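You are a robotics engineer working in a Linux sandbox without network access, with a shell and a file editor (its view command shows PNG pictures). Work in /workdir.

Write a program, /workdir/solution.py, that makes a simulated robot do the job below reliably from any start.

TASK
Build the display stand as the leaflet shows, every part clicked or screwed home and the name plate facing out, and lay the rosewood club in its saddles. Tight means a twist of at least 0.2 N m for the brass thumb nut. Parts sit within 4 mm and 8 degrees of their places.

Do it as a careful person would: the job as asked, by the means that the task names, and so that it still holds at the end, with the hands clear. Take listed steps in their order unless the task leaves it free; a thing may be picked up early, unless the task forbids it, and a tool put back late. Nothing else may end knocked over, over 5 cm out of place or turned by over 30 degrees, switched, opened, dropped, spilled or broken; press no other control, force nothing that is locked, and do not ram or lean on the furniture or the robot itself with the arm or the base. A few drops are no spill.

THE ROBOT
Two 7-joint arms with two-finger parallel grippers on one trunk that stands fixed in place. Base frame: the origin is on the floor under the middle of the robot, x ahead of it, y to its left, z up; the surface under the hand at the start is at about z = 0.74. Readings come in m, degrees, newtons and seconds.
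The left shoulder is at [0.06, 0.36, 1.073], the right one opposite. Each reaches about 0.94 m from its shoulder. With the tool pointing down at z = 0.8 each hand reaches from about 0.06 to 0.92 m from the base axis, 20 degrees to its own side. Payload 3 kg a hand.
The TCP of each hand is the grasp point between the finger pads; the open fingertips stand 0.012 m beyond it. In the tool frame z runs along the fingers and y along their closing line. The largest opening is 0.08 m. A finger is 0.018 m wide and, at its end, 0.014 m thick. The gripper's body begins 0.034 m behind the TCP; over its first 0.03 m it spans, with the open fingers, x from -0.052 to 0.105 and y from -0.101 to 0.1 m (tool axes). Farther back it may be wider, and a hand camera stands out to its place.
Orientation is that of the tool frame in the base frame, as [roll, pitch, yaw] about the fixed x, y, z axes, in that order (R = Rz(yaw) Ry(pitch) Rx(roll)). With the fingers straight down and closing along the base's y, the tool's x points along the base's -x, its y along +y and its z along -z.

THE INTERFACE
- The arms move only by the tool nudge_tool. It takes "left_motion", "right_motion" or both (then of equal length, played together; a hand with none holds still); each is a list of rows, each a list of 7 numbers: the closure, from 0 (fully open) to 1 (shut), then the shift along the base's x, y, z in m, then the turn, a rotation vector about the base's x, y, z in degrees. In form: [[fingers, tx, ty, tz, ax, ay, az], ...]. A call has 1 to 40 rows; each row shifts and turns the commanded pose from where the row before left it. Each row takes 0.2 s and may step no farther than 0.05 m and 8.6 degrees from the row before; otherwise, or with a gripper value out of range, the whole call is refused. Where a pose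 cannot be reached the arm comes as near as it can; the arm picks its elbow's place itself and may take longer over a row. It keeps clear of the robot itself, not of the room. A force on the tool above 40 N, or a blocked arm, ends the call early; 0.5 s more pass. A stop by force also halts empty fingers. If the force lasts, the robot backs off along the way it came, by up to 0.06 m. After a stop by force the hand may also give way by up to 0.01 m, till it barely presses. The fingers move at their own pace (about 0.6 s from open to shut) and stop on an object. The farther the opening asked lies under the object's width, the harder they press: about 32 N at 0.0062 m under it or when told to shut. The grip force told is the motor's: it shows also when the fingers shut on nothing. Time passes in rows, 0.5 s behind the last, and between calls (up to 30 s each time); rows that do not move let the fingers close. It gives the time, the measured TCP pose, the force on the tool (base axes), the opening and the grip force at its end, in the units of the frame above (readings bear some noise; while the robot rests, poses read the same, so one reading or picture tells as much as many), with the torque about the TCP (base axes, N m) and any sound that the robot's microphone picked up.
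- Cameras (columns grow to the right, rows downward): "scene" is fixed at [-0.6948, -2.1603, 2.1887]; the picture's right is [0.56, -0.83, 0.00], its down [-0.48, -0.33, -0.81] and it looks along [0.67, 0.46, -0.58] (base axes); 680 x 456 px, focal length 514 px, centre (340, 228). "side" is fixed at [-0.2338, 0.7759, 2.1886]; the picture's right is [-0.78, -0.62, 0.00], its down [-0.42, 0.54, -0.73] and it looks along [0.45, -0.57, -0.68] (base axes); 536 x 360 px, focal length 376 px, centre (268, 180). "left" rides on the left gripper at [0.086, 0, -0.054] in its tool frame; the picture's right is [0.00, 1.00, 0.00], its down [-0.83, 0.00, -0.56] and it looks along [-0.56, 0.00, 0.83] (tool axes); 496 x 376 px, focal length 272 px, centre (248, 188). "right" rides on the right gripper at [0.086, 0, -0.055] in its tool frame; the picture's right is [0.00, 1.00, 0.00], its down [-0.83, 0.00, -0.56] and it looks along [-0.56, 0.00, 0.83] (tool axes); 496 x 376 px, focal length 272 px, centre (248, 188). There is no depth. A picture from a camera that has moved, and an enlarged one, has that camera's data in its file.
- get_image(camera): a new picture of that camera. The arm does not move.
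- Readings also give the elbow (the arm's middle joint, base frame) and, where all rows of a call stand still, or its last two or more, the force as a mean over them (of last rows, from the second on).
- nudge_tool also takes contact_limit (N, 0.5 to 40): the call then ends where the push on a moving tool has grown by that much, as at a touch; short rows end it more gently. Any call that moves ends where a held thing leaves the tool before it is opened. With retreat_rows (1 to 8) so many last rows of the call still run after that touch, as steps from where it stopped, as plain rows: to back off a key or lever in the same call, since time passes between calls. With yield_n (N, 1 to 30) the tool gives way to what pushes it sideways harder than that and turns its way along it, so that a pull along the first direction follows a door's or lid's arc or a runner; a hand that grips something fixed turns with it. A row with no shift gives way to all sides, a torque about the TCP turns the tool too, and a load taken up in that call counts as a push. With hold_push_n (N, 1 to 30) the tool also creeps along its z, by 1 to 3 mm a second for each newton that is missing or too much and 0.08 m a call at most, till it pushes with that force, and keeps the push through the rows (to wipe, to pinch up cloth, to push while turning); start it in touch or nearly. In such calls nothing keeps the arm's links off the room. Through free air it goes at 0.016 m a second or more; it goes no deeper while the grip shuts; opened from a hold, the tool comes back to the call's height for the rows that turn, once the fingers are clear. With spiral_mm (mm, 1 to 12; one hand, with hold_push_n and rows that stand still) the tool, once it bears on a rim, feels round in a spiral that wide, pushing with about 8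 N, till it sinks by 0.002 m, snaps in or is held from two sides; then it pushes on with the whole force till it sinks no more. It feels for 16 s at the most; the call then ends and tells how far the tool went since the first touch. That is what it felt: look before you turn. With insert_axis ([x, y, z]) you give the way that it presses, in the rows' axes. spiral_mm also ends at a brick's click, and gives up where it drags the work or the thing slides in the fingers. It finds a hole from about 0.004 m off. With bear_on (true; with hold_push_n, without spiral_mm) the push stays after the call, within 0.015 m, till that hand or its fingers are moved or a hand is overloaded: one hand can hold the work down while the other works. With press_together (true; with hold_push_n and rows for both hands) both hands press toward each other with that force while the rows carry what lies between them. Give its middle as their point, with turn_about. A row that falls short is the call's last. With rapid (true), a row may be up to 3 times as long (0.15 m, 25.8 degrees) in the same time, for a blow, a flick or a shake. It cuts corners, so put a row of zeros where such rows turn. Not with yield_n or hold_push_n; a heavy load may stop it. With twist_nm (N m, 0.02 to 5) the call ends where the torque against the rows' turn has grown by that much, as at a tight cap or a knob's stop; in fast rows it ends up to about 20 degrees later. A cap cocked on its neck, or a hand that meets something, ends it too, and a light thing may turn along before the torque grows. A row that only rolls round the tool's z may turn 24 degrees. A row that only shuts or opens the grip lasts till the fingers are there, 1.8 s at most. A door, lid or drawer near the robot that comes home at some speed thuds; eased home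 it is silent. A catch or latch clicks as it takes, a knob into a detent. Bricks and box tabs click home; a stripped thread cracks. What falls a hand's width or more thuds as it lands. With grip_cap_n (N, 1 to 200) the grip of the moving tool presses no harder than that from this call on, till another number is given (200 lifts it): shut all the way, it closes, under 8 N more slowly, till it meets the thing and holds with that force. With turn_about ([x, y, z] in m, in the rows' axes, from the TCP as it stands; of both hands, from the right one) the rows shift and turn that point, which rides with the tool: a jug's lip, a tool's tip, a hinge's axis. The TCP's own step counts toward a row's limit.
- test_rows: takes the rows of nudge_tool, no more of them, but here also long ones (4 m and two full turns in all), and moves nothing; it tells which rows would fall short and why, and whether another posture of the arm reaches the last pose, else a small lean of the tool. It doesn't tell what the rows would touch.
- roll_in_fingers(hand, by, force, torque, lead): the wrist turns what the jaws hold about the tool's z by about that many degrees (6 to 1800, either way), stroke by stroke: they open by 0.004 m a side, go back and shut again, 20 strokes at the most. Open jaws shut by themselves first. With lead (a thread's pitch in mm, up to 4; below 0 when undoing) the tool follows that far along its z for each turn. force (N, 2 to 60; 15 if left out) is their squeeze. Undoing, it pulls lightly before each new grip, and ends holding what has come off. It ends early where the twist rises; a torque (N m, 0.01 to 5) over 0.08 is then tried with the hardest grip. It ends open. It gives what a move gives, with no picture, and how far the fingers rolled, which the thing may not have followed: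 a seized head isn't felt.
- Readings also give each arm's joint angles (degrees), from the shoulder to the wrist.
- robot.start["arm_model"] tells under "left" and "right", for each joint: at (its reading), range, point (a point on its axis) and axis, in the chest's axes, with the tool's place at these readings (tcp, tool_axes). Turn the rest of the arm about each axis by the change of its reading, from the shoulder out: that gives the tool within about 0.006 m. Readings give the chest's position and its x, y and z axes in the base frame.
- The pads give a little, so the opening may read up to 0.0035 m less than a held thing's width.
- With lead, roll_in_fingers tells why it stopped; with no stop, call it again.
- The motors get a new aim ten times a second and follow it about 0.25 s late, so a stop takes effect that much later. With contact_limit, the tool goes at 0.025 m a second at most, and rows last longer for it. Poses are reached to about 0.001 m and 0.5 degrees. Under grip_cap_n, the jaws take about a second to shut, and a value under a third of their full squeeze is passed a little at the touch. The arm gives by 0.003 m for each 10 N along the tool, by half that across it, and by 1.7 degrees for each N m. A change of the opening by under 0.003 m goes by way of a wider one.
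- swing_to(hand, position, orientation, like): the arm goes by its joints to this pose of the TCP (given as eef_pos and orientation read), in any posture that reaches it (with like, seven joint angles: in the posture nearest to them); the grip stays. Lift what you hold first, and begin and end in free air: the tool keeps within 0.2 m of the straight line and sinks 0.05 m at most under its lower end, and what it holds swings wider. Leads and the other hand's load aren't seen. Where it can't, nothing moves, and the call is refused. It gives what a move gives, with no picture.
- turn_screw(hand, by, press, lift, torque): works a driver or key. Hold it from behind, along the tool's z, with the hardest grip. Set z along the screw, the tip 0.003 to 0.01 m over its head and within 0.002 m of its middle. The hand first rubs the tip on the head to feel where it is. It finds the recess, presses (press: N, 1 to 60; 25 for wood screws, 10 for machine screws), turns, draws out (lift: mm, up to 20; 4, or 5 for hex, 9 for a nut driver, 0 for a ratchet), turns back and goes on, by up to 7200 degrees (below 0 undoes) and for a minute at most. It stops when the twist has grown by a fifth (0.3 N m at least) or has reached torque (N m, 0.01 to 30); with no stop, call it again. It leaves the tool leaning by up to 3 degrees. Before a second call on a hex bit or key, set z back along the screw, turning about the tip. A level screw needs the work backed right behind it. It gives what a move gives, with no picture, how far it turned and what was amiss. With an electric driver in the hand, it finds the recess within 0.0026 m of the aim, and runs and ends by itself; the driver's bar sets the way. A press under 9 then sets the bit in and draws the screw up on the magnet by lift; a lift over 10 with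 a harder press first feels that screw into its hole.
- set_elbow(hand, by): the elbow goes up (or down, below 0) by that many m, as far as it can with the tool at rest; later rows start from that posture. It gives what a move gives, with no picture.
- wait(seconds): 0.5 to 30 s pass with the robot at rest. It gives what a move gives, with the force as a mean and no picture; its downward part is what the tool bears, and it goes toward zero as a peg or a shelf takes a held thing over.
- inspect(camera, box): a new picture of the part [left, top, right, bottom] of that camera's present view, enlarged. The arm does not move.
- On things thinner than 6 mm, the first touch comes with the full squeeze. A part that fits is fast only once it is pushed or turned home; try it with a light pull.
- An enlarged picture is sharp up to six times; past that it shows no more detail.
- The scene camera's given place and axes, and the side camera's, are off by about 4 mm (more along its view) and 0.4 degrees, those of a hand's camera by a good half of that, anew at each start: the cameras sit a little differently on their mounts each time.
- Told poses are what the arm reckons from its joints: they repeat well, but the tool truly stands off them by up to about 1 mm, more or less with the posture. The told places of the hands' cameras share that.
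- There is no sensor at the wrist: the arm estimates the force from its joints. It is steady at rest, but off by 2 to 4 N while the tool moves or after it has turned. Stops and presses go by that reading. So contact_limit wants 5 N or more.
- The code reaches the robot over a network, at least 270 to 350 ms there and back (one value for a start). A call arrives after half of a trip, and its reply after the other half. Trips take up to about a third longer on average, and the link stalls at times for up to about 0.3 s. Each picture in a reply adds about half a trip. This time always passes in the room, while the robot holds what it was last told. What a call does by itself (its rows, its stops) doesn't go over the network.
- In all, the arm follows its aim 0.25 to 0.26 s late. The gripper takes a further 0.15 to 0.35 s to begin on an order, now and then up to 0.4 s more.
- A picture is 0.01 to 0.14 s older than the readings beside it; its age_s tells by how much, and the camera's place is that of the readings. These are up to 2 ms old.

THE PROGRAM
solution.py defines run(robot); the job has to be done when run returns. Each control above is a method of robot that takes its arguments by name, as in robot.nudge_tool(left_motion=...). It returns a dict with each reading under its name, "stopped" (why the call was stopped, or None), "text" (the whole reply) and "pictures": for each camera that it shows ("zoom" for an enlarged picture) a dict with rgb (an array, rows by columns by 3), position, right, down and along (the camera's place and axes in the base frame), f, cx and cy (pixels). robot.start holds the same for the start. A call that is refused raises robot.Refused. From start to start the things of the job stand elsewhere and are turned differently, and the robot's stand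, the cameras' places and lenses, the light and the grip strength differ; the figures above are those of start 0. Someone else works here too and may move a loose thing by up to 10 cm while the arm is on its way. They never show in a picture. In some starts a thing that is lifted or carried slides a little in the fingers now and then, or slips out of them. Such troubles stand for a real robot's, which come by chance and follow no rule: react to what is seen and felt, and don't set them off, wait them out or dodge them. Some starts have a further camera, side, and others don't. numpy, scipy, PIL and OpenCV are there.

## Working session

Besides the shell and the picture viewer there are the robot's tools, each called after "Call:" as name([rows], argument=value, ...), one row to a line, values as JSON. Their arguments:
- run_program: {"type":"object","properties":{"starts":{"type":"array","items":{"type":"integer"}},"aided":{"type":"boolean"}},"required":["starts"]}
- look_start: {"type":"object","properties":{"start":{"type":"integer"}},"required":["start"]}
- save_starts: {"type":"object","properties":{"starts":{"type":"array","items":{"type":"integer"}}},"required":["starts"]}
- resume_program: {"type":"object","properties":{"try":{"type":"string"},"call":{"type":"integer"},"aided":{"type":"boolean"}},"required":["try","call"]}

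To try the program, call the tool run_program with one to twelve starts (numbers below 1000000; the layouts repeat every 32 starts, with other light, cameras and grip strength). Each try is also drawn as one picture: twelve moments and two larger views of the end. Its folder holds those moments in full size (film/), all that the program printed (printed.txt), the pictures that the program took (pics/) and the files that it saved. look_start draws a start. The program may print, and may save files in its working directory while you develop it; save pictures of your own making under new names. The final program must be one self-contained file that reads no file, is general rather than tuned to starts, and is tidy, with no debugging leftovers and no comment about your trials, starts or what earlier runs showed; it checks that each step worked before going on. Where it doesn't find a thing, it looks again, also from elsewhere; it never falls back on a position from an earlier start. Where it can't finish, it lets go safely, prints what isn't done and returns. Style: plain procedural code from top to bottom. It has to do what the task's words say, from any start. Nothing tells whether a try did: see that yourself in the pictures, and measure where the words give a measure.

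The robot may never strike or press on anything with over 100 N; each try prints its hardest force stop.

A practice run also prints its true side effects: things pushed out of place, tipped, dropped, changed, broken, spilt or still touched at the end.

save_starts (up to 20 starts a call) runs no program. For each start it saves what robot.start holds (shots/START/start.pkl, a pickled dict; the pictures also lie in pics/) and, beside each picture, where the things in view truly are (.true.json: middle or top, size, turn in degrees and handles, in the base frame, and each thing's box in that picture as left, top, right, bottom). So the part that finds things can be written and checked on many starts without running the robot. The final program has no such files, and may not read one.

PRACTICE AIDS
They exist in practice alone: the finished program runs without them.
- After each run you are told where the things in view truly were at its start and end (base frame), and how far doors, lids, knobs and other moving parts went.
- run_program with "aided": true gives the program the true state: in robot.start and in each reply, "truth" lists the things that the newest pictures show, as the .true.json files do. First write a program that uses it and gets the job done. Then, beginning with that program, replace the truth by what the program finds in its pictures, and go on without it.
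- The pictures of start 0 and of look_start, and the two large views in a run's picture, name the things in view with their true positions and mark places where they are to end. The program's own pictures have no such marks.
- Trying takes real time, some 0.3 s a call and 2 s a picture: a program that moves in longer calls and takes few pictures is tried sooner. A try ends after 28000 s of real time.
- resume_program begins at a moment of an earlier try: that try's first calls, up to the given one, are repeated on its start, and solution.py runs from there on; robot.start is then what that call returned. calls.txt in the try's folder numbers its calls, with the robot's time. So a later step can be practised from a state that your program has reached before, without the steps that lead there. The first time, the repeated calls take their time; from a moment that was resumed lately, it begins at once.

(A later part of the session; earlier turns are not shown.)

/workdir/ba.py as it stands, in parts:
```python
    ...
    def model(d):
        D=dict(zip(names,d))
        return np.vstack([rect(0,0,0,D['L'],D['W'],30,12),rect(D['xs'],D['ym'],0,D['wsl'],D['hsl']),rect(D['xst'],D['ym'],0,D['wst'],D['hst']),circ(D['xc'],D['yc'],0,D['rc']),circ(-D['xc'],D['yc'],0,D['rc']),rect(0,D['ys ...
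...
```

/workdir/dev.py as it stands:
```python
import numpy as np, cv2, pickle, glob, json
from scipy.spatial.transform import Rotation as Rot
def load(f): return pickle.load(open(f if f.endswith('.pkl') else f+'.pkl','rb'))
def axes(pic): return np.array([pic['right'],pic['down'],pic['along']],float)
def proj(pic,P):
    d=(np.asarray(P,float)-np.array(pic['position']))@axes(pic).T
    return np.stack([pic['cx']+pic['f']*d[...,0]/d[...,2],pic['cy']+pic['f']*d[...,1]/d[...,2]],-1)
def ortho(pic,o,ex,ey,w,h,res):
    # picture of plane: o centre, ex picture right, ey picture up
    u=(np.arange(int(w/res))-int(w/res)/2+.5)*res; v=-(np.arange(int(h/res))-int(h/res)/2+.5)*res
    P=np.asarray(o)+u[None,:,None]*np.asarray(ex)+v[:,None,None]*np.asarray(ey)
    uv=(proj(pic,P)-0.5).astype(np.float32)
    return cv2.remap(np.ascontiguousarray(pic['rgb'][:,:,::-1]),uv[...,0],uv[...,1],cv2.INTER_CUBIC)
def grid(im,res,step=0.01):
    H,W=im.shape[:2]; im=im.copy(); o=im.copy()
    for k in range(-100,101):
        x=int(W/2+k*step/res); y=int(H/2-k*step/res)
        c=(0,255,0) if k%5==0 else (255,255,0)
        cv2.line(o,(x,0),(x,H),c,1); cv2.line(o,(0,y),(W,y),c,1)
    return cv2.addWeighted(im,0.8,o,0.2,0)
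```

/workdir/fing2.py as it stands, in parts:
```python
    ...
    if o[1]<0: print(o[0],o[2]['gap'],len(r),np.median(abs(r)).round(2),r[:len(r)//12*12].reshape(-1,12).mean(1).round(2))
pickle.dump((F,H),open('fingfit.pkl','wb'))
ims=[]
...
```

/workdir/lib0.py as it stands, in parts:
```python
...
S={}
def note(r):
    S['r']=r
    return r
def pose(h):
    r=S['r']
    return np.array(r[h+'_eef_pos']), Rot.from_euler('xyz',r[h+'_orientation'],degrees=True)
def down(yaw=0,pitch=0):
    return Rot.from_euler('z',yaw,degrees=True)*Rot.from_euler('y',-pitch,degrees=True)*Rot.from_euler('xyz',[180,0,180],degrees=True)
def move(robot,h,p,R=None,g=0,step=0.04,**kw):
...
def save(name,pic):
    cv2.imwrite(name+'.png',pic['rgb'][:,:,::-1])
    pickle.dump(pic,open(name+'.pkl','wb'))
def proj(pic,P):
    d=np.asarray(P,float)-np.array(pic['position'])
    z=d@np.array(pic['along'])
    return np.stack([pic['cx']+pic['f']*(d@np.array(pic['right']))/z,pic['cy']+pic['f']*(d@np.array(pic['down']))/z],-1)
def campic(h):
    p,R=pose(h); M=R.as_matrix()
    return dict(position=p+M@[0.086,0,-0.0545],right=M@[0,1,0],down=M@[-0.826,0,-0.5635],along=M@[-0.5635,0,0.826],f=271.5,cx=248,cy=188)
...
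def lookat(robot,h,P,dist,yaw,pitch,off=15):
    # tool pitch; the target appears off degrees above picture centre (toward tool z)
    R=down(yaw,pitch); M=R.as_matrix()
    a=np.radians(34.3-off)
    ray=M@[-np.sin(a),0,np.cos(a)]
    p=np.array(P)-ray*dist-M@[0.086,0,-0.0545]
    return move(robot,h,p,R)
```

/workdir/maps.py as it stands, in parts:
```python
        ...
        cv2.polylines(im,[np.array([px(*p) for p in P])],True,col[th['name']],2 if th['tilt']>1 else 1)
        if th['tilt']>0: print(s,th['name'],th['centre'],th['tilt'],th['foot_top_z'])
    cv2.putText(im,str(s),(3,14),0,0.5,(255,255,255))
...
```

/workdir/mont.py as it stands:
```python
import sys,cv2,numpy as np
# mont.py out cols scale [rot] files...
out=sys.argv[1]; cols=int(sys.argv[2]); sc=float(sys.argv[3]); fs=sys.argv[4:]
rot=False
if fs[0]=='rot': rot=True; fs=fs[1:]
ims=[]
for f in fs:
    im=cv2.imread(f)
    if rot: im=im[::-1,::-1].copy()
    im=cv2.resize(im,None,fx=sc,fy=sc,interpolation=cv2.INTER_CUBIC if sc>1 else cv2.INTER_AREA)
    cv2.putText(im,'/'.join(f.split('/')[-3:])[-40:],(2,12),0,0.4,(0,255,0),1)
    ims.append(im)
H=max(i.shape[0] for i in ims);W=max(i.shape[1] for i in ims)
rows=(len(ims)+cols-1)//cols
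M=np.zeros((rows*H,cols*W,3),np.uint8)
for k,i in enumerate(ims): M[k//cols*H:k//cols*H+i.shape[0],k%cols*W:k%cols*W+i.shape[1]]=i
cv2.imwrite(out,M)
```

View /workdir/m.png

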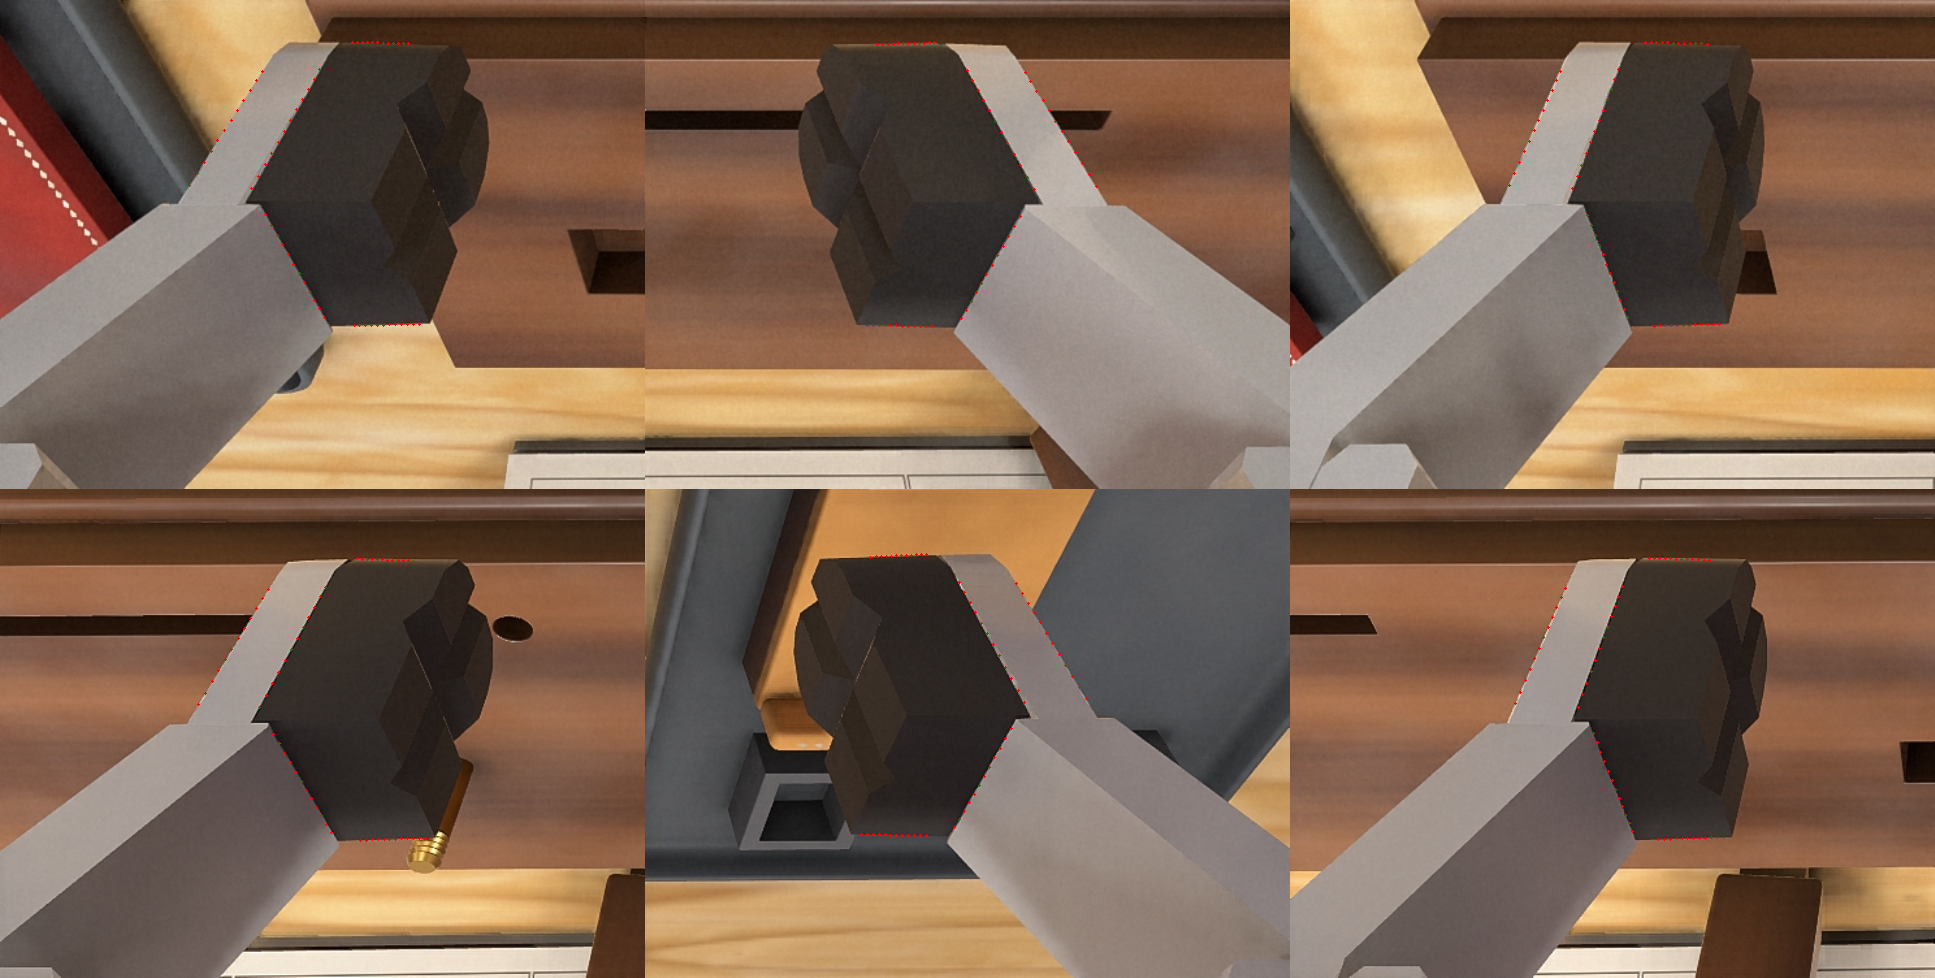

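```bash
cd /workdir; cat >> lib0.py <<'E'
def snap(robot,h,name,box=None):
    r=robot.get_image(camera=h) if box is None else robot.inspect(camera=h,box=box)
    pic=list(r['pictures'].values())[0]
    p,R=pose(h); pic['tcp']=p; pic['R']=R.as_matrix(); pic['gap']=S['r'][h+'_finger_gap']; pic['q']=S['r'][h+'_joint angles']
    save(name,pic)
    return r
def zsnap(robot,h,P,size,name):
    c=campic(h); u,v=proj(c,P); z=(np.array(P)-c['position'])@c['along']
    w=min(max(size/z*271.5/2,41.4),247); hh=w*376/496
    u=np.clip(u,w,496-w); v=np.clip(v,hh,376-hh)
    return snap(robot,h,name,[int(u-w),int(v-hh),int(u+w),int(v+hh)])
def show(h,tag=''):
    r=S['r']; print(tag,r['time_s'],r[h+'_eef_pos'],r[h+'_orientation'],'F',r[h+'_ft_force'],'T',r[h+'_wrist_torque'],r[h+'_finger_gap'],r[h+'_grasp_force'],r[h+'_joint angles'],r['stopped'])
E
cat lib0.py > solution.py; cat >> solution.py <<'E'
def run(robot):
    note(robot.start)
    T=robot.start['truth']
    pickle.dump(T,open('T.pkl','wb'))
    h='left'
    move(robot,'right',[0.3,-0.5,1.05])
    move(robot,h,[0.45,0.3,0.95],down()); show(h,'move')
    for i in range(2): note(robot.wait(seconds=0.5)); show(h,'wait')
    for i in range(5): note(robot.nudge_tool(left_motion=[[0,0.0005,0,0,0,0,0]])); show(h,'+0.5mm')
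    for i in range(3): note(robot.nudge_tool(left_motion=[[0,0,0,0,0,0,0]])); show(h,'0')
    for i in range(2):
        note(robot.nudge_tool(left_motion=[[0,0.05,0,0,0,0,0]]*2)); show(h,'+100mm')
        note(robot.wait(seconds=0.5)); show(h,'wait')
        note(robot.nudge_tool(left_motion=[[0,-0.05,0,0,0,0,0]]*2)); show(h,'-100mm')
    move(robot,h,[0.78,0.45,0.85],down()); show(h,'move')
    for i in range(9):
        print(robot.test_rows(left_motion=[[0,0.01,0,0,0,0,0]])['text'])
        r=note(robot.nudge_tool(left_motion=[[0,0.01,0,0,0,0,0]])); show(h,'+10mm')
    print(r['text'])
    note(robot.nudge_tool(left_motion=[[0,-0.03,0,0,0,0,0]])); show(h,'-30mm')
    move(robot,h,[0.5,0.4,1.0],down()); show(h,'move')
    k=0
    for th in T:
        n=th['name']; c=np.array(th['centre'])
        if n in('walnut plinth','brass tray','pillar tray'): continue
        if n in ('silver washer','brass thumb nut','silver concho') and n in S: continue
        S[n]=1
        h='left' if c[1]>0 else 'right'
        if n=='rosewood club': move(robot,'left',[0.3,0.5,1.05],down())
        for j,(yaw,pitch,dist) in enumerate([(0,-19,.23),(0,20,.23),(70,0,.2),(-70,0,.2),(40 if h=='right' else -40,50,.22)]):
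            if n=='rosewood club': dist=0.4
            if n=='red leather panel': dist=0.28
            if n=='stout pillar' and j==4: continue
            lookat(robot,h,c,dist,yaw,pitch)
            zsnap(robot,h,c,max(th['size'])*1.6,f"{n.replace(' ','_')}_{j}")
        move(robot,h,[c[0]-0.05,c[1],1.0],down())
E
```

```text
(no output)
```

Call:
run_program(starts=[31], aided=true)

```text
start 31: the program ran to its end; ended at 257 s after 159 calls; force stops 0; side effects: none; picture: runs/007_start31/film.png
truly, at the start (base frame, m): walnut plinth middle [0.52, -0.048, 0.764], turned -90.0 degrees; red leather panel middle [0.483, -0.38, 0.755], turned 0.0 degrees; wooden token middle [0.393, 0.302, 0.755], turned -90.0 degrees; silver washer middle [0.664, -0.468, 0.744], turned 24.0 degrees; name plate middle [0.343, 0.302, 0.764], turned -90.0 degrees; silver washer middle [0.583, -0.474, 0.748], turned -90.0 degrees; rosewood club middle [0.351, -0.059, 0.774], turned -89.0 degrees; slim pillar middle [0.434, 0.437, 0.777], turned -104.0 degrees; brass thumb nut middle [0.566, -0.574, 0.748], turned -78.0 degrees; brass thumb nut middle [0.644, -0.563, 0.748], turned 179.0 degrees; silver concho middle [0.272, -0.421, 0.753], turned -144.0 degrees; stout pillar middle [0.634, 0.072, 0.777], turned 83.0 degrees; small saddle middle [0.536, 0.471, 0.752], turned 145.0 degrees; silver concho middle [0.427, -0.541, 0.753], turned -86.0 degrees; large saddle middle [0.473, 0.27, 0.756], turned -90.0 degrees; brass tray middle [0.458, -0.422, 0.747], turned -90.0 degrees
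truly, at the end (base frame, m): walnut plinth middle [0.52, -0.048, 0.764], turned -90.0 degrees; red leather panel middle [0.483, -0.38, 0.755], turned 0.0 degrees; wooden token middle [0.393, 0.302, 0.755], turned -90.0 degrees; silver washer middle [0.664, -0.468, 0.744], turned 24.0 degrees; name plate middle [0.343, 0.302, 0.764], turned -90.0 degrees; silver washer middle [0.583, -0.474, 0.748], turned -90.0 degrees; rosewood club middle [0.351, -0.059, 0.774], turned -89.0 degrees; slim pillar middle [0.434, 0.437, 0.777], turned -104.0 degrees; brass thumb nut middle [0.566, -0.574, 0.748], turned -78.0 degrees; silver concho middle [0.272, -0.421, 0.753], turned -144.0 degrees; stout pillar middle [0.634, 0.072, 0.777], turned 83.0 degrees; small saddle middle [0.536, 0.471, 0.752], turned 145.0 degrees; silver concho middle [0.427, -0.541, 0.753], turned -86.0 degrees; large saddle middle [0.473, 0.27, 0.756], turned -90.0 degrees; brass tray middle [0.458, -0.422, 0.747], turned -90.0 degrees; pillar tray middle [0.458, 0.302, 0.748], turned -90.0 degrees
, 0.8507] [-180.0, -0.5, -180.0] F [-0.6, -0.1, -0.4] T [0.01, -0.13, -0.15] 0.0801 0.0 [1.7, 56.2, -13.3, 65.3, 12.6, 60.3, -12.2] None
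every row is in reach
+10mm 33.4 [0.8302, 0.4495, 0.8508] [-180.0, -0.5, -180.0] F [0.1, 0.2, 0.5] T [-0.04, 0.07, -0.1] 0.0801 0.1 [1.1, 59.0, -13.1, 60.0, 12.5, 62.6, -11.7] None
every row is in reach
+10mm 34.9 [0.8393, 0.4498, 0.8507] [-180.0, -0.5, -180.0] F [-2.4, -1.0, 0.0] T [0.05, -0.25, -0.34] 0.0801 0.0 [0.3, 62.2, -12.9, 54.2, 12.4, 65.2, -11.2] None
every row is in reach
+10mm 36.3 [0.8494, 0.4504, 0.8512] [-180.0, -0.5, -180.0] F [-0.9, -1.1, -0.1] T [-0.03, 0.0, -0.15] 0.0801 0.1 [-0.7, 66.3, -12.6, 46.4, 12.3, 68.8, -10.4] None
every row is in reach
+10mm 37.9 [0.8587, 0.4502, 0.8505] [-180.0, -0.5, -180.0] F [-1.0, -1.4, -1.2] T [0.09, -0.26, -0.19] 0.0801 0.0 [-2.1, 72.6, -12.2, 34.7, 12.0, 73.9, -9.3] None
left hand would fall short: row 1 (row 1: the arm is stretched; short by 0.009 m and 0.0 degrees; no clear posture reaches the last pose from here; it does with the tool turned by [21.0, -21.0, 0.0] degrees about the base axes)
+10mm 39.6 [0.861, 0.4505, 0.8509] [179.9, -0.2, -180.0] F [-1.0, -0.2, 0.7] T [0.08, -0.04, -0.05] 0.0801 0.0 [-3.7, 78.6, -11.1, 23.4, 11.0, 78.7, -8.2] None
time_s: 39.6
left_eef_pos: [0.861, 0.4505, 0.8509]
left_orientation: [179.9, -0.2, -180.0]
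left_ft_force: [-1.0, -0.2, 0.7]
left_wrist_torque: [0.08, -0.04, -0.05]
left_finger_gap: 0.0801
left_grasp_force: 0.0
left_joint angles: [-3.7, 78.6, -11.1, 23.4, 11.0, 78.7, -8.2]
left_elbow: [0.384, 0.3969, 1.0561]
left hand out of reach, approached as far as the arm can: row 1 (row 1: the arm is stretched; short by 0.009 m and 0.0 degrees)
right_eef_pos: [0.3003, -0.4994, 1.05]
right_orientation: [-180.0, 0.0, 180.0]
right_ft_force: [-0.9, -0.7, -1.1]
right_wrist_torque: [0.18, -0.24, 0.06]
right_finger_gap: 0.0801
right_grasp_force: 0.1
right_joint angles: [-17.0, -52.4, -12.7, 164.7, -10.8, 67.4, -20.6]
right_elbow: [-0.1378, -0.3179, 1.329]
left joints allow a turn about the tool's z of: [200.0, -130.0]
chest position: [0.0, 0.0002, 1.073]
chest axes: [[1.0, 0.0, -0.0001], [0.0, 1.0, -0.0001], [0.0001, 0.0001, 1.0]]
-30mm 41.2 [0.8314, 0.45, 0.8512] [180.0, -0.3, -180.0] F [0.6, 0.3, 0.3] T [0.01, 0.01, -0.12] 0.0801 0.1 [-0.9, 58.8, -9.7, 60.0, 9.4, 62.2, -10.4] None
move 44.4 [0.4997, 0.4005, 0.9999] [180.0, 0.3, -180.0] F [-1.1, -1.0, 0.5] T [0.1, -0.07, -0.27] 0.0801 0.0 [7.0, -13.1, -12.2, 144.3, -3.7, 48.2, -2.5] None
```

```bash
cd /workdir; head -24 runs/007_start31/printed.txt | cut -c1-200; cd runs/007_start31;  python3 ../../mont.py ../../m.png 5 0.75 rot rosewood*.png small*.png large*.png slim*.png silver_concho*.png name*.png
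```

```text
move 4.5 [0.4499, 0.2998, 0.9493] [-179.8, -0.1, -180.0] F [-0.6, -1.0, 0.7] T [0.11, -0.01, -0.23] 0.0801 0.0 [19.6, -15.2, -11.5, 155.3, -4.4, 39.7, 11.9] None
wait 5.9 [0.4498, 0.2998, 0.9492] [-180.0, 0.0, -179.9] F [-0.7, 0.4, 0.4] T [0.0, -0.07, -0.25] 0.0801 0.0 [19.6, -15.2, -11.3, 155.4, -4.6, 39.7, 12.3] None
wait 7.2 [0.4498, 0.2998, 0.9492] [-180.0, 0.0, -179.9] F [-0.7, 0.2, 0.2] T [0.01, -0.07, -0.26] 0.0801 0.1 [19.6, -15.2, -11.3, 155.4, -4.6, 39.7, 12.2] None
+0.5mm 8.3 [0.4503, 0.3005, 0.9492] [-180.0, 0.0, -179.9] F [-0.4, 0.4, -0.5] T [0.06, -0.06, -0.28] 0.0801 0.0 [19.5, -15.1, -11.4, 155.2, -4.6, 39.7, 12.1] None
+0.5mm 9.3 [0.4511, 0.2997, 0.9492] [-180.0, 0.0, -179.9] F [-0.4, 0.2, -1.0] T [0.03, -0.01, -0.21] 0.0801 0.0 [19.6, -15.0, -11.4, 155.1, -4.5, 39.7, 12.2] None
+0.5mm 10.4 [0.4508, 0.3001, 0.9493] [-180.0, 0.0, -179.9] F [-0.1, 0.6, -1.1] T [0.03, 0.0, -0.22] 0.0801 0.1 [19.6, -15.1, -11.4, 155.2, -4.6, 39.7, 12.2] None
+0.5mm 11.5 [0.4521, 0.2999, 0.9491] [-180.0, 0.0, -179.9] F [-0.4, 0.7, -0.1] T [-0.05, 0.0, -0.26] 0.0801 0.2 [19.6, -14.8, -11.4, 154.9, -4.5, 39.7, 12.1] None
+0.5mm 12.5 [0.4521, 0.2999, 0.9492] [-180.0, 0.0, -179.9] F [-0.9, 0.4, 0.1] T [-0.03, -0.11, -0.28] 0.0801 0.0 [19.6, -14.8, -11.4, 154.9, -4.5, 39.7, 12.1] None
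0 13.6 [0.4521, 0.2999, 0.9492] [-180.0, 0.0, -179.9] F [-0.6, 0.5, 0.1] T [-0.03, -0.08, -0.27] 0.0801 0.0 [19.6, -14.8, -11.4, 154.9, -4.5, 39.7, 12.1] None
0 14.7 [0.4521, 0.2999, 0.9492] [-180.0, 0.0, -179.9] F [-0.4, 0.5, 0.2] T [-0.01, -0.05, -0.29] 0.0801 0.0 [19.6, -14.8, -11.4, 154.9, -4.5, 39.7, 12.1] None
0 15.7 [0.4521, 0.2999, 0.9492] [-180.0, 0.0, -179.9] F [-0.5, 0.4, 0.3] T [0.02, -0.07, -0.28] 0.0801 0.1 [19.6, -14.8, -11.4, 154.9, -4.5, 39.7, 12.1] None
+100mm 16.9 [0.5527, 0.3, 0.949] [180.0, -0.3, 180.0] F [-2.3, -0.7, 0.5] T [0.04, -0.09, -0.13] 0.0801 0.2 [19.7, 1.7, -12.7, 136.3, 0.6, 42.4, 6.5] None
wait 18.2 [0.5526, 0.3, 0.9491] [180.0, 0.0, -179.9] F [-1.9, -0.9, 0.1] T [0.1, -0.09, -0.17] 0.0801 0.1 [19.7, 1.5, -12.7, 136.7, 0.5, 41.9, 6.7] None
-100mm 19.5 [0.4528, 0.2995, 0.9493] [-180.0, 0.3, -179.9] F [0.7, 0.3, -0.6] T [-0.06, 0.04, -0.15] 0.0801 0.1 [19.1, -14.9, -10.8, 155.1, -4.4, 39.3, 12.1] None
+100mm 20.8 [0.5528, 0.3003, 0.9496] [-180.0, -0.3, 180.0] F [-1.1, 0.3, 0.6] T [-0.2, -0.09, -0.23] 0.0801 0.0 [19.1, 1.6, -12.2, 136.3, 0.6, 42.4, 6.5] None
wait 22.1 [0.5524, 0.3001, 0.9492] [-180.0, 0.0, -179.9] F [-1.5, 0.1, 0.8] T [-0.14, -0.18, -0.26] 0.0801 0.0 [19.1, 1.4, -12.2, 136.7, 0.5, 41.9, 6.7] None
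-100mm 23.4 [0.4527, 0.2998, 0.9493] [180.0, 0.3, -179.9] F [-0.4, 0.1, -0.5] T [0.05, -0.01, -0.07] 0.0801 0.0 [21.6, -15.0, -13.5, 155.1, -5.5, 39.4, 12.9] None
move 26.2 [0.7792, 0.4497, 0.8509] [180.0, -0.7, -180.0] F [-0.2, -0.8, -0.2] T [0.01, 0.15, -0.22] 0.0801 0.1 [3.6, 47.6, -14.1, 81.2, 12.8, 53.4, -13.8] None
every row is in reach
+10mm 27.8 [0.789, 0.45, 0.8508] [-180.0, -0.5, -180.0] F [-1.7, -0.7, -0.2] T [0.01, -0.08, -0.27] 0.0801 0.1 [3.2, 49.3, -13.9, 78.0, 12.8, 54.7, -13.5] None
every row is in reach
+10mm 29.1 [0.7991, 0.4498, 0.8506] [-180.0, -0.5, -180.0] F [-1.1, -1.3, 0.5] T [0.06, -0.01, -0.09] 0.0801 0.0 [2.8, 51.4, -13.7, 74.3, 12.7, 56.3, -13.1] None
every row is in reach
+10mm 30.6 [0.809, 0.449, 0.8509] [-180.0, -0.5, -180.0] F [-0.5, -1.0, -0.5] T [0.03, 0.08, -0.23] 0.0801 0.1 [2.3, 53.6, -13.5, 70.2, 12.7, 58.2, -12.6] None
```

View /workdir/m.png

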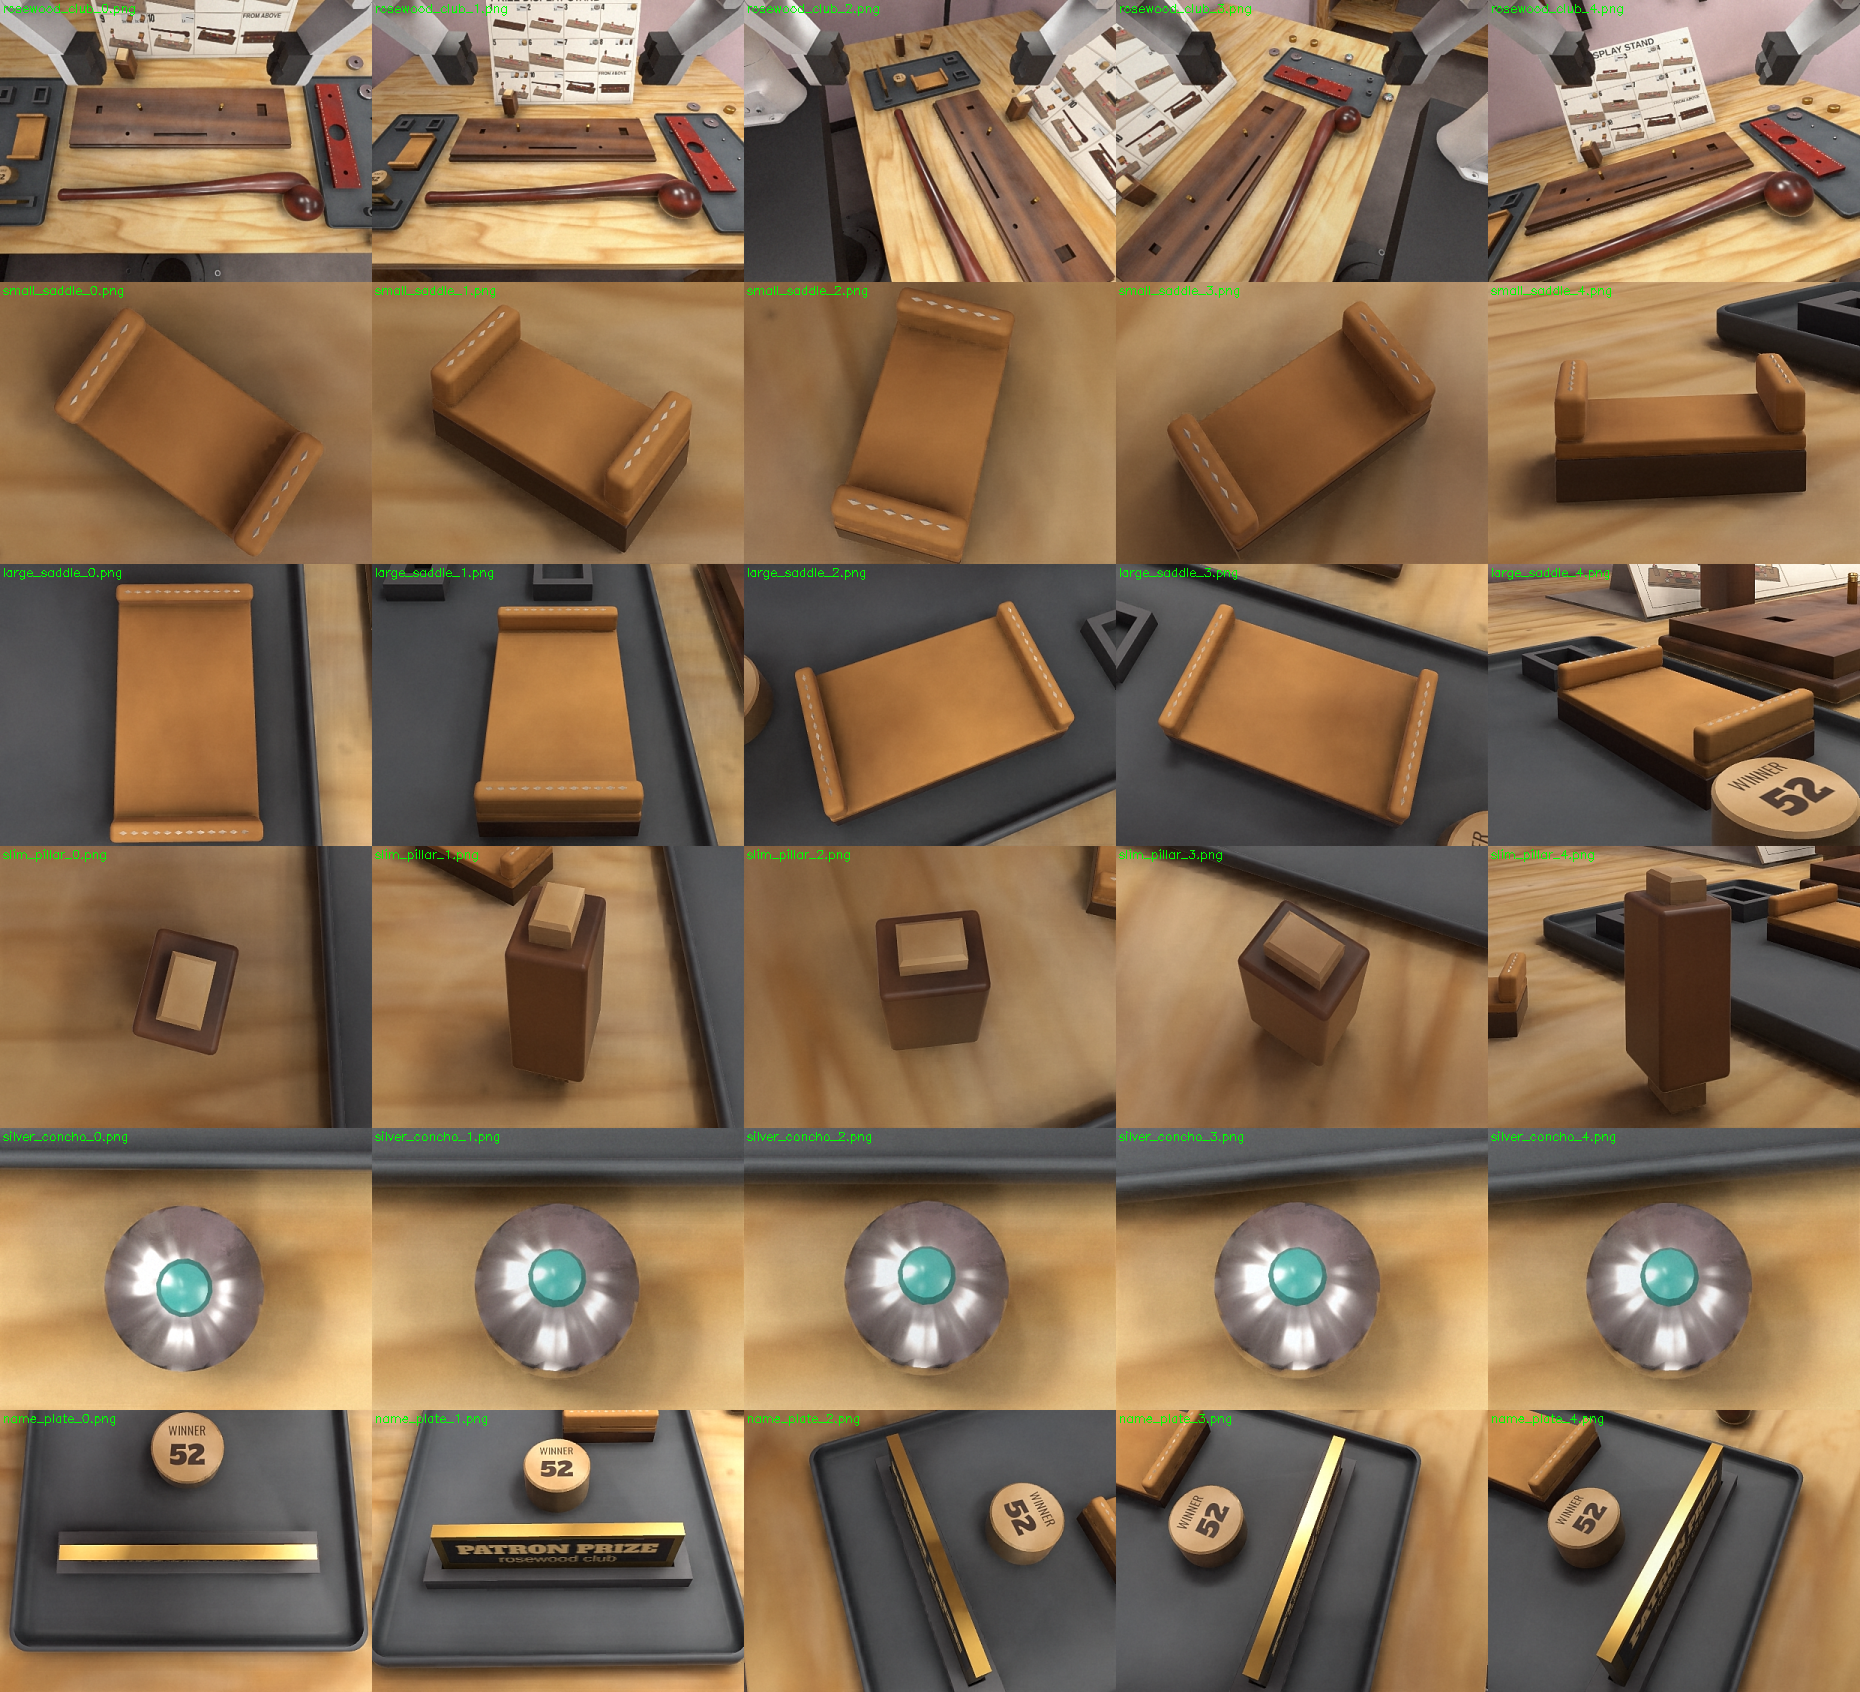

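```bash
cd /workdir; cat > geo.py <<'E'
import cv2
import numpy as np
from scipy.spatial.transform import Rotation

MM = 0.001
UP = np.array([0.0, 0.0, 1.0])


# ---------------------------------------------------------------- frames

def frame(position=(0, 0, 0), rotation=np.eye(3)):
    pose = np.eye(4)
    pose[:3, :3], pose[:3, 3] = rotation, position
    return pose


def turn(axis, degrees):
    return Rotation.from_euler(axis, degrees, degrees=True).as_matrix()


def carry_points(pose, points):
    return np.asarray(points) @ pose[:3, :3].T + pose[:3, 3]


def shifted(pose, offset):
    return frame(pose[:3, 3] + offset, pose[:3, :3])


def unit(vectors):
    return vectors / (np.linalg.norm(vectors, axis=-1, keepdims=True) + 1e-12)


def heading(vector):
    return np.degrees(np.arctan2(vector[1], vector[0]))


def wrap(degrees, period=360):
    return (degrees + period / 2) % period - period / 2


def lean(pose):
    return np.degrees(np.arccos(np.clip(pose[2, 2], -1, 1)))


# ---------------------------------------------------------------- shapes, given in mm
# An edge point is a row of: place, tangent, the normals of its two faces, radius of its rounding.
# A solid is a row of: centre, half sizes, radius of its upright corners.

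def line(start, end, face_a, face_b, rounding=0.0, spacing=1.5):
    start, end = np.array(start, float), np.array(end, float)
    length = np.linalg.norm(end - start)
    count = int(np.clip(length / spacing, 3, 14 + length / 12))
    share = 0.5 + (np.arange(count) - (count - 1) / 2) / count * (1 - min(0.25, 1.5 / length))
    rest = np.r_[unit(end - start), face_a, face_b, rounding * MM]
    return np.c_[(start + share[:, None] * (end - start)) * MM, np.tile(rest, (count, 1))]


def rim(x, y, z, width, depth, up=1, side=1, rounding=0.0):
    """A level rectangle between a face that looks up or down and walls that look outward (side 1) or hide (0)."""
    corners = [(x + a * (width / 2 - rounding), y + b * (depth / 2 - rounding), z - up * rounding)
               for a, b in ((-1, -1), (1, -1), (1, 1), (-1, 1))]
    walls = [(0, -side, 0), (side, 0, 0), (0, side, 0), (-side, 0, 0)]
    return np.vstack([line(corners[i], corners[(i + 1) % 4], (0, 0, up), walls[i], rounding) for i in range(4)])


def posts(x, y, low, high, width, depth, rounding=0.0):
    """The four upright edges of a block; with a rounding of half its width, the outline of a cylinder."""
    spots = [(a, b, x + a * (width / 2 - rounding), y + b * (depth / 2 - rounding)) for a in (-1, 1) for b in (-1, 1)]
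    return np.vstack([line((u, v, low), (u, v, high), (a, 0, 0), (0, b, 0), rounding) for a, b, u, v in spots])


def ring(x, y, z, radius, up=1, side=1):
    angles = np.linspace(0, 2 * np.pi, int(16 + 2.4 * radius), endpoint=False)
    cos, sin, nil = np.cos(angles), np.sin(angles), np.zeros_like(angles)
    places = np.c_[x + radius * cos, y + radius * sin, z + nil] * MM
    return np.c_[places, -sin, cos, nil, nil, nil, up + nil, side * cos, side * sin, nil, nil]


def block(x, y, low, high, width, depth, corner=0.0):
    return np.array([x, y, (low + high) / 2, width / 2, depth / 2, (high - low) / 2, corner]) * MM


def drum(x, y, low, high, radius):
    return block(x, y, low, high, 2 * radius, 2 * radius, radius)


def distance_to(solids, points):
    """The signed distance from each point to the nearest of the solids."""
    gaps = np.abs(points[..., None, :] - solids[:, :3]) - solids[:, 3:6]
    flat = gaps[..., :2] + solids[:, 6:]
    across = np.linalg.norm(np.maximum(flat, 0), axis=-1) + np.minimum(flat.max(-1), 0) - solids[:, 6]
    outside = np.hypot(np.maximum(across, 0), np.maximum(gaps[..., 2], 0))
    return (outside + np.minimum(np.maximum(across, gaps[..., 2]), 0)).min(-1)


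def shape(edges, solids, **facts):
    return dict(edges=np.vstack(edges), solids=np.array(solids), **facts)
E
cat > vis.py <<'E'
from geo import *
from scipy.optimize import least_squares
def project(view, points):
    seen = (np.asarray(points) - view['pose'][:3, 3]) @ view['pose'][:3, :3]
    return view['centre'] + view['f'] * seen[..., :2] / np.maximum(seen[..., 2:], 1e-3)
def outline(model,pose,view):
    eye=carry_points(np.linalg.inv(pose),view['pose'][:3,3])
    e=model['edges']; ray=unit(eye-e[:,:3])
    a,b=(e[:,6:9]*ray).sum(1),(e[:,9:12]*ray).sum(1)
    rounded=e[:,12]>0
    keep=np.where(rounded,a*b<0,np.maximum(a,b)>0.1)
    out=unit(np.cross(e[:,3:6],ray)); out*=np.sign((out*(e[:,6:9]+e[:,9:12])).sum(1))[:,None]
    P=e[:,:3]+out*e[:,12:]
    steps=np.geomspace(0.0015,0.08,14)
    d=distance_to(model['solids'],P[:,None]+ray[:,None]*steps[:,None])
    keep&=d.min(1)>-0.0003
    return P,e[:,3:6],keep
def edge_search(view,P,T,k):
    uv=project(view,P); t=unit(project(view,P+1e-4*T)-uv)
    n=np.c_[-t[:,1],t[:,0]]
    s=np.arange(-k-1,k+1.01,0.5)
    prof=0
    for a in(-1.5,0,1.5):
        q=(uv[:,None]+s[None,:,None]*n[:,None]+a*t[:,None]-0.5).astype(np.float32)
        prof=prof+cv2.remap(view['image'],q[...,0],q[...,1],cv2.INTER_LINEAR,borderMode=cv2.BORDER_REPLICATE)/3
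    g=np.linalg.norm(prof[:,2:]-prof[:,:-2],axis=2); s=s[1:-1]
    pk=(g[:,1:-1]>=g[:,2:])&(g[:,1:-1]>=g[:,:-2])
    sc=np.where(pk,np.sqrt(g[:,1:-1]),0)*np.exp(-0.5*(s[1:-1]/(0.7*k))**2)
    i=sc.argmax(1)+1; r=np.arange(len(P))
    a,b,c=g[r,i-1],g[r,i],g[r,i+1]
    d=s[i]+0.5*np.clip(0.5*(a-c)/np.minimum(a-2*b+c,-1e-6),-1,1)
    H,W=view['image'].shape[:2]
    ok=(uv[:,0]>k+2)&(uv[:,0]<W-k-2)&(uv[:,1]>k+2)&(uv[:,1]<H-k-2)&(b>4)&(sc.max(1)>0)
    return uv+d[:,None]*n,n,ok,b
def draw(view,model,pose,sc=1.5,im=None,col=(0,255,0)):
    if im is None: im=cv2.resize(view['rgb'][:,:,::-1],None,fx=sc,fy=sc,interpolation=cv2.INTER_CUBIC)
    P,T,keep=outline(model,pose,view)
    for u in project(view,carry_points(pose,P[keep])):
        if abs(u).max()<5000: cv2.circle(im,(int((u[0]*sc-.5)*16),int((u[1]*sc-.5)*16)),14,col,-1,cv2.LINE_AA,4)
    return im
E
cat > dims.py <<'E'
from vis import *
from dev import load
import pickle,sys
F,H=pickle.load(open('fingfit.pkl','rb'))
def mkview(pic,h):
    A=np.array([pic['right'],pic['down'],pic['along']]); c=H[h][1]
    B=Rotation.from_rotvec(c[3:6]).as_matrix()@A
    return dict(pose=frame(np.array(pic['position'])+c[:3]@A,B.T),f=pic['f'],centre=np.array([pic['cx'],pic['cy']]),rgb=pic['rgb'],image=cv2.GaussianBlur(pic['rgb'].astype(np.float32),(0,0),0.8))
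def pillar(w,d,tw,td,z0,z1,z2,z3,ch,rr):
    return shape([rim(0,0,z3,tw-2*ch,td-2*ch),rim(0,0,z2,tw,td),posts(0,0,z1+.5,z2,tw,td),rim(0,0,z1,tw,td,0),rim(0,0,z1,w,d,1,1,rr),posts(0,0,z0+2,z1-2,w,d,rr),rim(0,0,z0,w,d,-1,1,rr),posts(0,0,1,z0,tw-0.0,td)],
       [block(0,0,z0+.5,z1-.5,w-1,d-1,rr),block(0,0,0,z2,tw,td)])
def saddle(w,d,z0,z1,z2,lip,rr,bw,bd):
    y=d/2-lip/2
    return shape([rim(0,0,z0,bw,bd,0),posts(0,0,0,z0,bw,bd),rim(0,0,0,bw,bd,-1),rim(0,0,z1,w,d,1,1,1)]+[e for s in(-1,1) for e in(rim(0,s*y,z2,w,lip,1,1,rr),posts(0,s*y,z1+1,z2-1,w,lip,rr))],
       [block(0,0,0,z1-.5,w-.6,d-.6),block(0,y,z1,z2-.6,w-.6,lip-.6),block(0,-y,z1,z2-.6,w-.6,lip-.6)])
def washer(r,h,ri,ri2): return shape([ring(0,0,h,r),ring(0,0,h,ri,1,0),ring(0,0,0,r,-1),posts(0,0,0,h,2*r,2*r,r)],[drum(0,0,0,h,r)])
def nut(r,h,rt): return shape([ring(0,0,h,rt),ring(0,0,0,r,-1),posts(0,0,0,h-1,2*r,2*r,r)],[drum(0,0,0,h-1,r-.2)])
def token(r,h,h2,rt): return shape([ring(0,0,h,rt),ring(0,0,h2,r),ring(0,0,1,r,-1),posts(0,0,1,h2,2*r,2*r,r)],[drum(0,0,0,h2,r)])
def concho(r,z0,z1,rs,zs): return shape([ring(0,0,z1,r),ring(0,0,z0,r,-1),posts(0,0,z0,z1,2*r,2*r,r),ring(0,0,zs,rs)],[drum(0,0,z0,z1,r),drum(0,0,z1,z1+3,10),drum(0,0,z1,zs,5)])
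def panel(w,d,h,x,r,R): return shape([rim(0,0,h,w,d),rim(0,0,0,w,d,-1),ring(x,0,h,r,1,0),ring(-x,0,h,r,1,0),ring(0,0,h,R,1,0)],[block(0,0,0,h,w,d)])
def plate(w,d,h): return shape([rim(0,0,h,w,d),posts(0,0,12,h,w,d)],[block(0,0,0,h,w,d)])
M={'slim pillar':(pillar,[24,30,12,18,12,67,73,74,1,1.5]),'stout pillar':(pillar,[32,40,20,28,12,67,73,74,1,1.5]),'small saddle':(saddle,[30,58,10,13,25,7,2,30,58]),'large saddle':(saddle,[56,96,10,13,25,7,2,56,96]),
'silver washer':(washer,[18,9,4.8,4.3]),'brass thumb nut':(nut,[13.5,16.5,13.2]),'wooden token':(token,[18,22,21,17]),'silver concho':(concho,[14,9,18,4.7,25]),'red leather panel':(panel,[230,52,8,85,4.5,18.5]),'name plate':(plate,[110,6,40])}
np.set_printoptions(suppress=True,linewidth=200)
ims=[]
for n,(fn,d0) in M.items():
    if len(sys.argv)>1 and not any(a in n for a in sys.argv[1:]): continue
    T=pickle.load(open('runs/007_start31/T.pkl','rb'))
    th=[t for t in T if t['name']==n][0]; h='left' if th['centre'][1]>0 else 'right'
    views=[mkview(load(f"runs/007_start31/{n.replace(' ','_')}_{j}"),h) for j in range(4 if n=='stout pillar' else 5)]
    if 'concho' in n:
        th=dict(centre=[0.413,-0.395,0.753],yaw=0,foot_top_z=[.74]); views=[mkview(load(f"runs/005_start0/silver_concho8_{j}"),h) for j in(0,1)]
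        H[h][1][:]=0; views=[mkview(load(f"runs/005_start0/silver_concho8_{j}"),h) for j in(0,1)]
    x0=np.r_[np.array(th['centre'][:2])*1e3,th['foot_top_z'][0]*1e3,th['yaw'],d0,np.zeros(2*len(views))]; x=x0.copy(); nd=len(d0)
    def ps(x,j): return frame(x[:3]*MM+views[j]['pose'][:3,:2]@x[4+nd+2*j:6+nd+2*j]*MM,turn('z',x[3]))
    for it,kmm in enumerate((3,2,1.5,1,.7,.5)):
        m=fn(*x[4:4+nd]); obs=[]
        for j,v in enumerate(views):
            p=ps(x,j);P,Tg,keep=outline(m,p,v); sc=v['f']/np.linalg.norm(v['pose'][:3,3]-p[:3,3])*MM
            u,nn,ok,b=edge_search(v,carry_points(p,P),Tg@p[:3,:3].T,max(2,round(kmm*sc))); ok&=keep
            obs.append((u[ok],nn[ok],ok,sc))
        def res(x):
            m2=fn(*x[4:4+nd]); r=[]
            if len(m2['edges'])!=len(m['edges']): m2=m
            for j,(v,(u,nn,ok,sc)) in enumerate(zip(views,obs)):
                p=ps(x,j);P,_,_=outline(dict(m2,solids=m2['solids'][:1]),p,v)
                r.append(((project(v,carry_points(p,P[ok]))-u)*nn).sum(1)/sc)
            r=np.concatenate(r); s=0.25*kmm
            r=np.sign(r)*s*np.sqrt(np.log1p((r/s)**2))
            return np.r_[r,(x[:4]-x0[:4])*[.01,.01,3 if it else 1,.01],(x[4:4+nd]-d0)*(10 if it<1 else .15),x[4+nd:]*(.3 if 'concho' in n else 1)]
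        x=least_squares(res,x,max_nfev=5,diff_step=1e-6).x
    print(n,(x[:4]-x0[:4]).round(2),x[4:4+nd].round(2),x[4+nd:].round(1))
    for j in ((0,1,0) if 'concho' in n else (1,2,len(views)-1)): ims.append(draw(views[j],fn(*x[4:4+nd]),ps(x,j),1.2))
cv2.imwrite('m.png',np.vstack([np.hstack(ims[i:i+3]) for i in range(0,len(ims),3)]))
E
python3 dims.py pillar saddle
```

```text
slim pillar [ 0.51  1.   -0.   -0.27] [23.85 29.79 12.09 18.09 11.5  66.2  73.01 74.21  1.22  1.92] [ 0.  -0.1 -0.   0.3  0.  -0.2 -0.1  0.1 -0.  -0.2]
stout pillar [ 0.8   1.26 -0.    0.16] [31.79 39.8  20.08 28.05 11.8  66.78 73.45 73.45  0.    2.28] [ 0.1 -0.1  0.2 -0.  -0.1  0.1 -0.   0. ]
small saddle [ 0.78  0.82  0.09 -0.25] [30.04 58.09 10.19 13.86 24.93  7.05  2.1  29.71 57.79] [ 0.1 -0.3  0.1 -0.   0.   0.  -0.3 -0.   0.4  0.4]
large saddle [0.88 1.12 0.03 0.07] [56.02 96.1   9.68 13.89 24.88  6.95  1.94 55.8  95.68] [ 0.1 -0.3 -0.   0.2  0.1 -0.1 -0.2 -0.3  0.   0.2]
```

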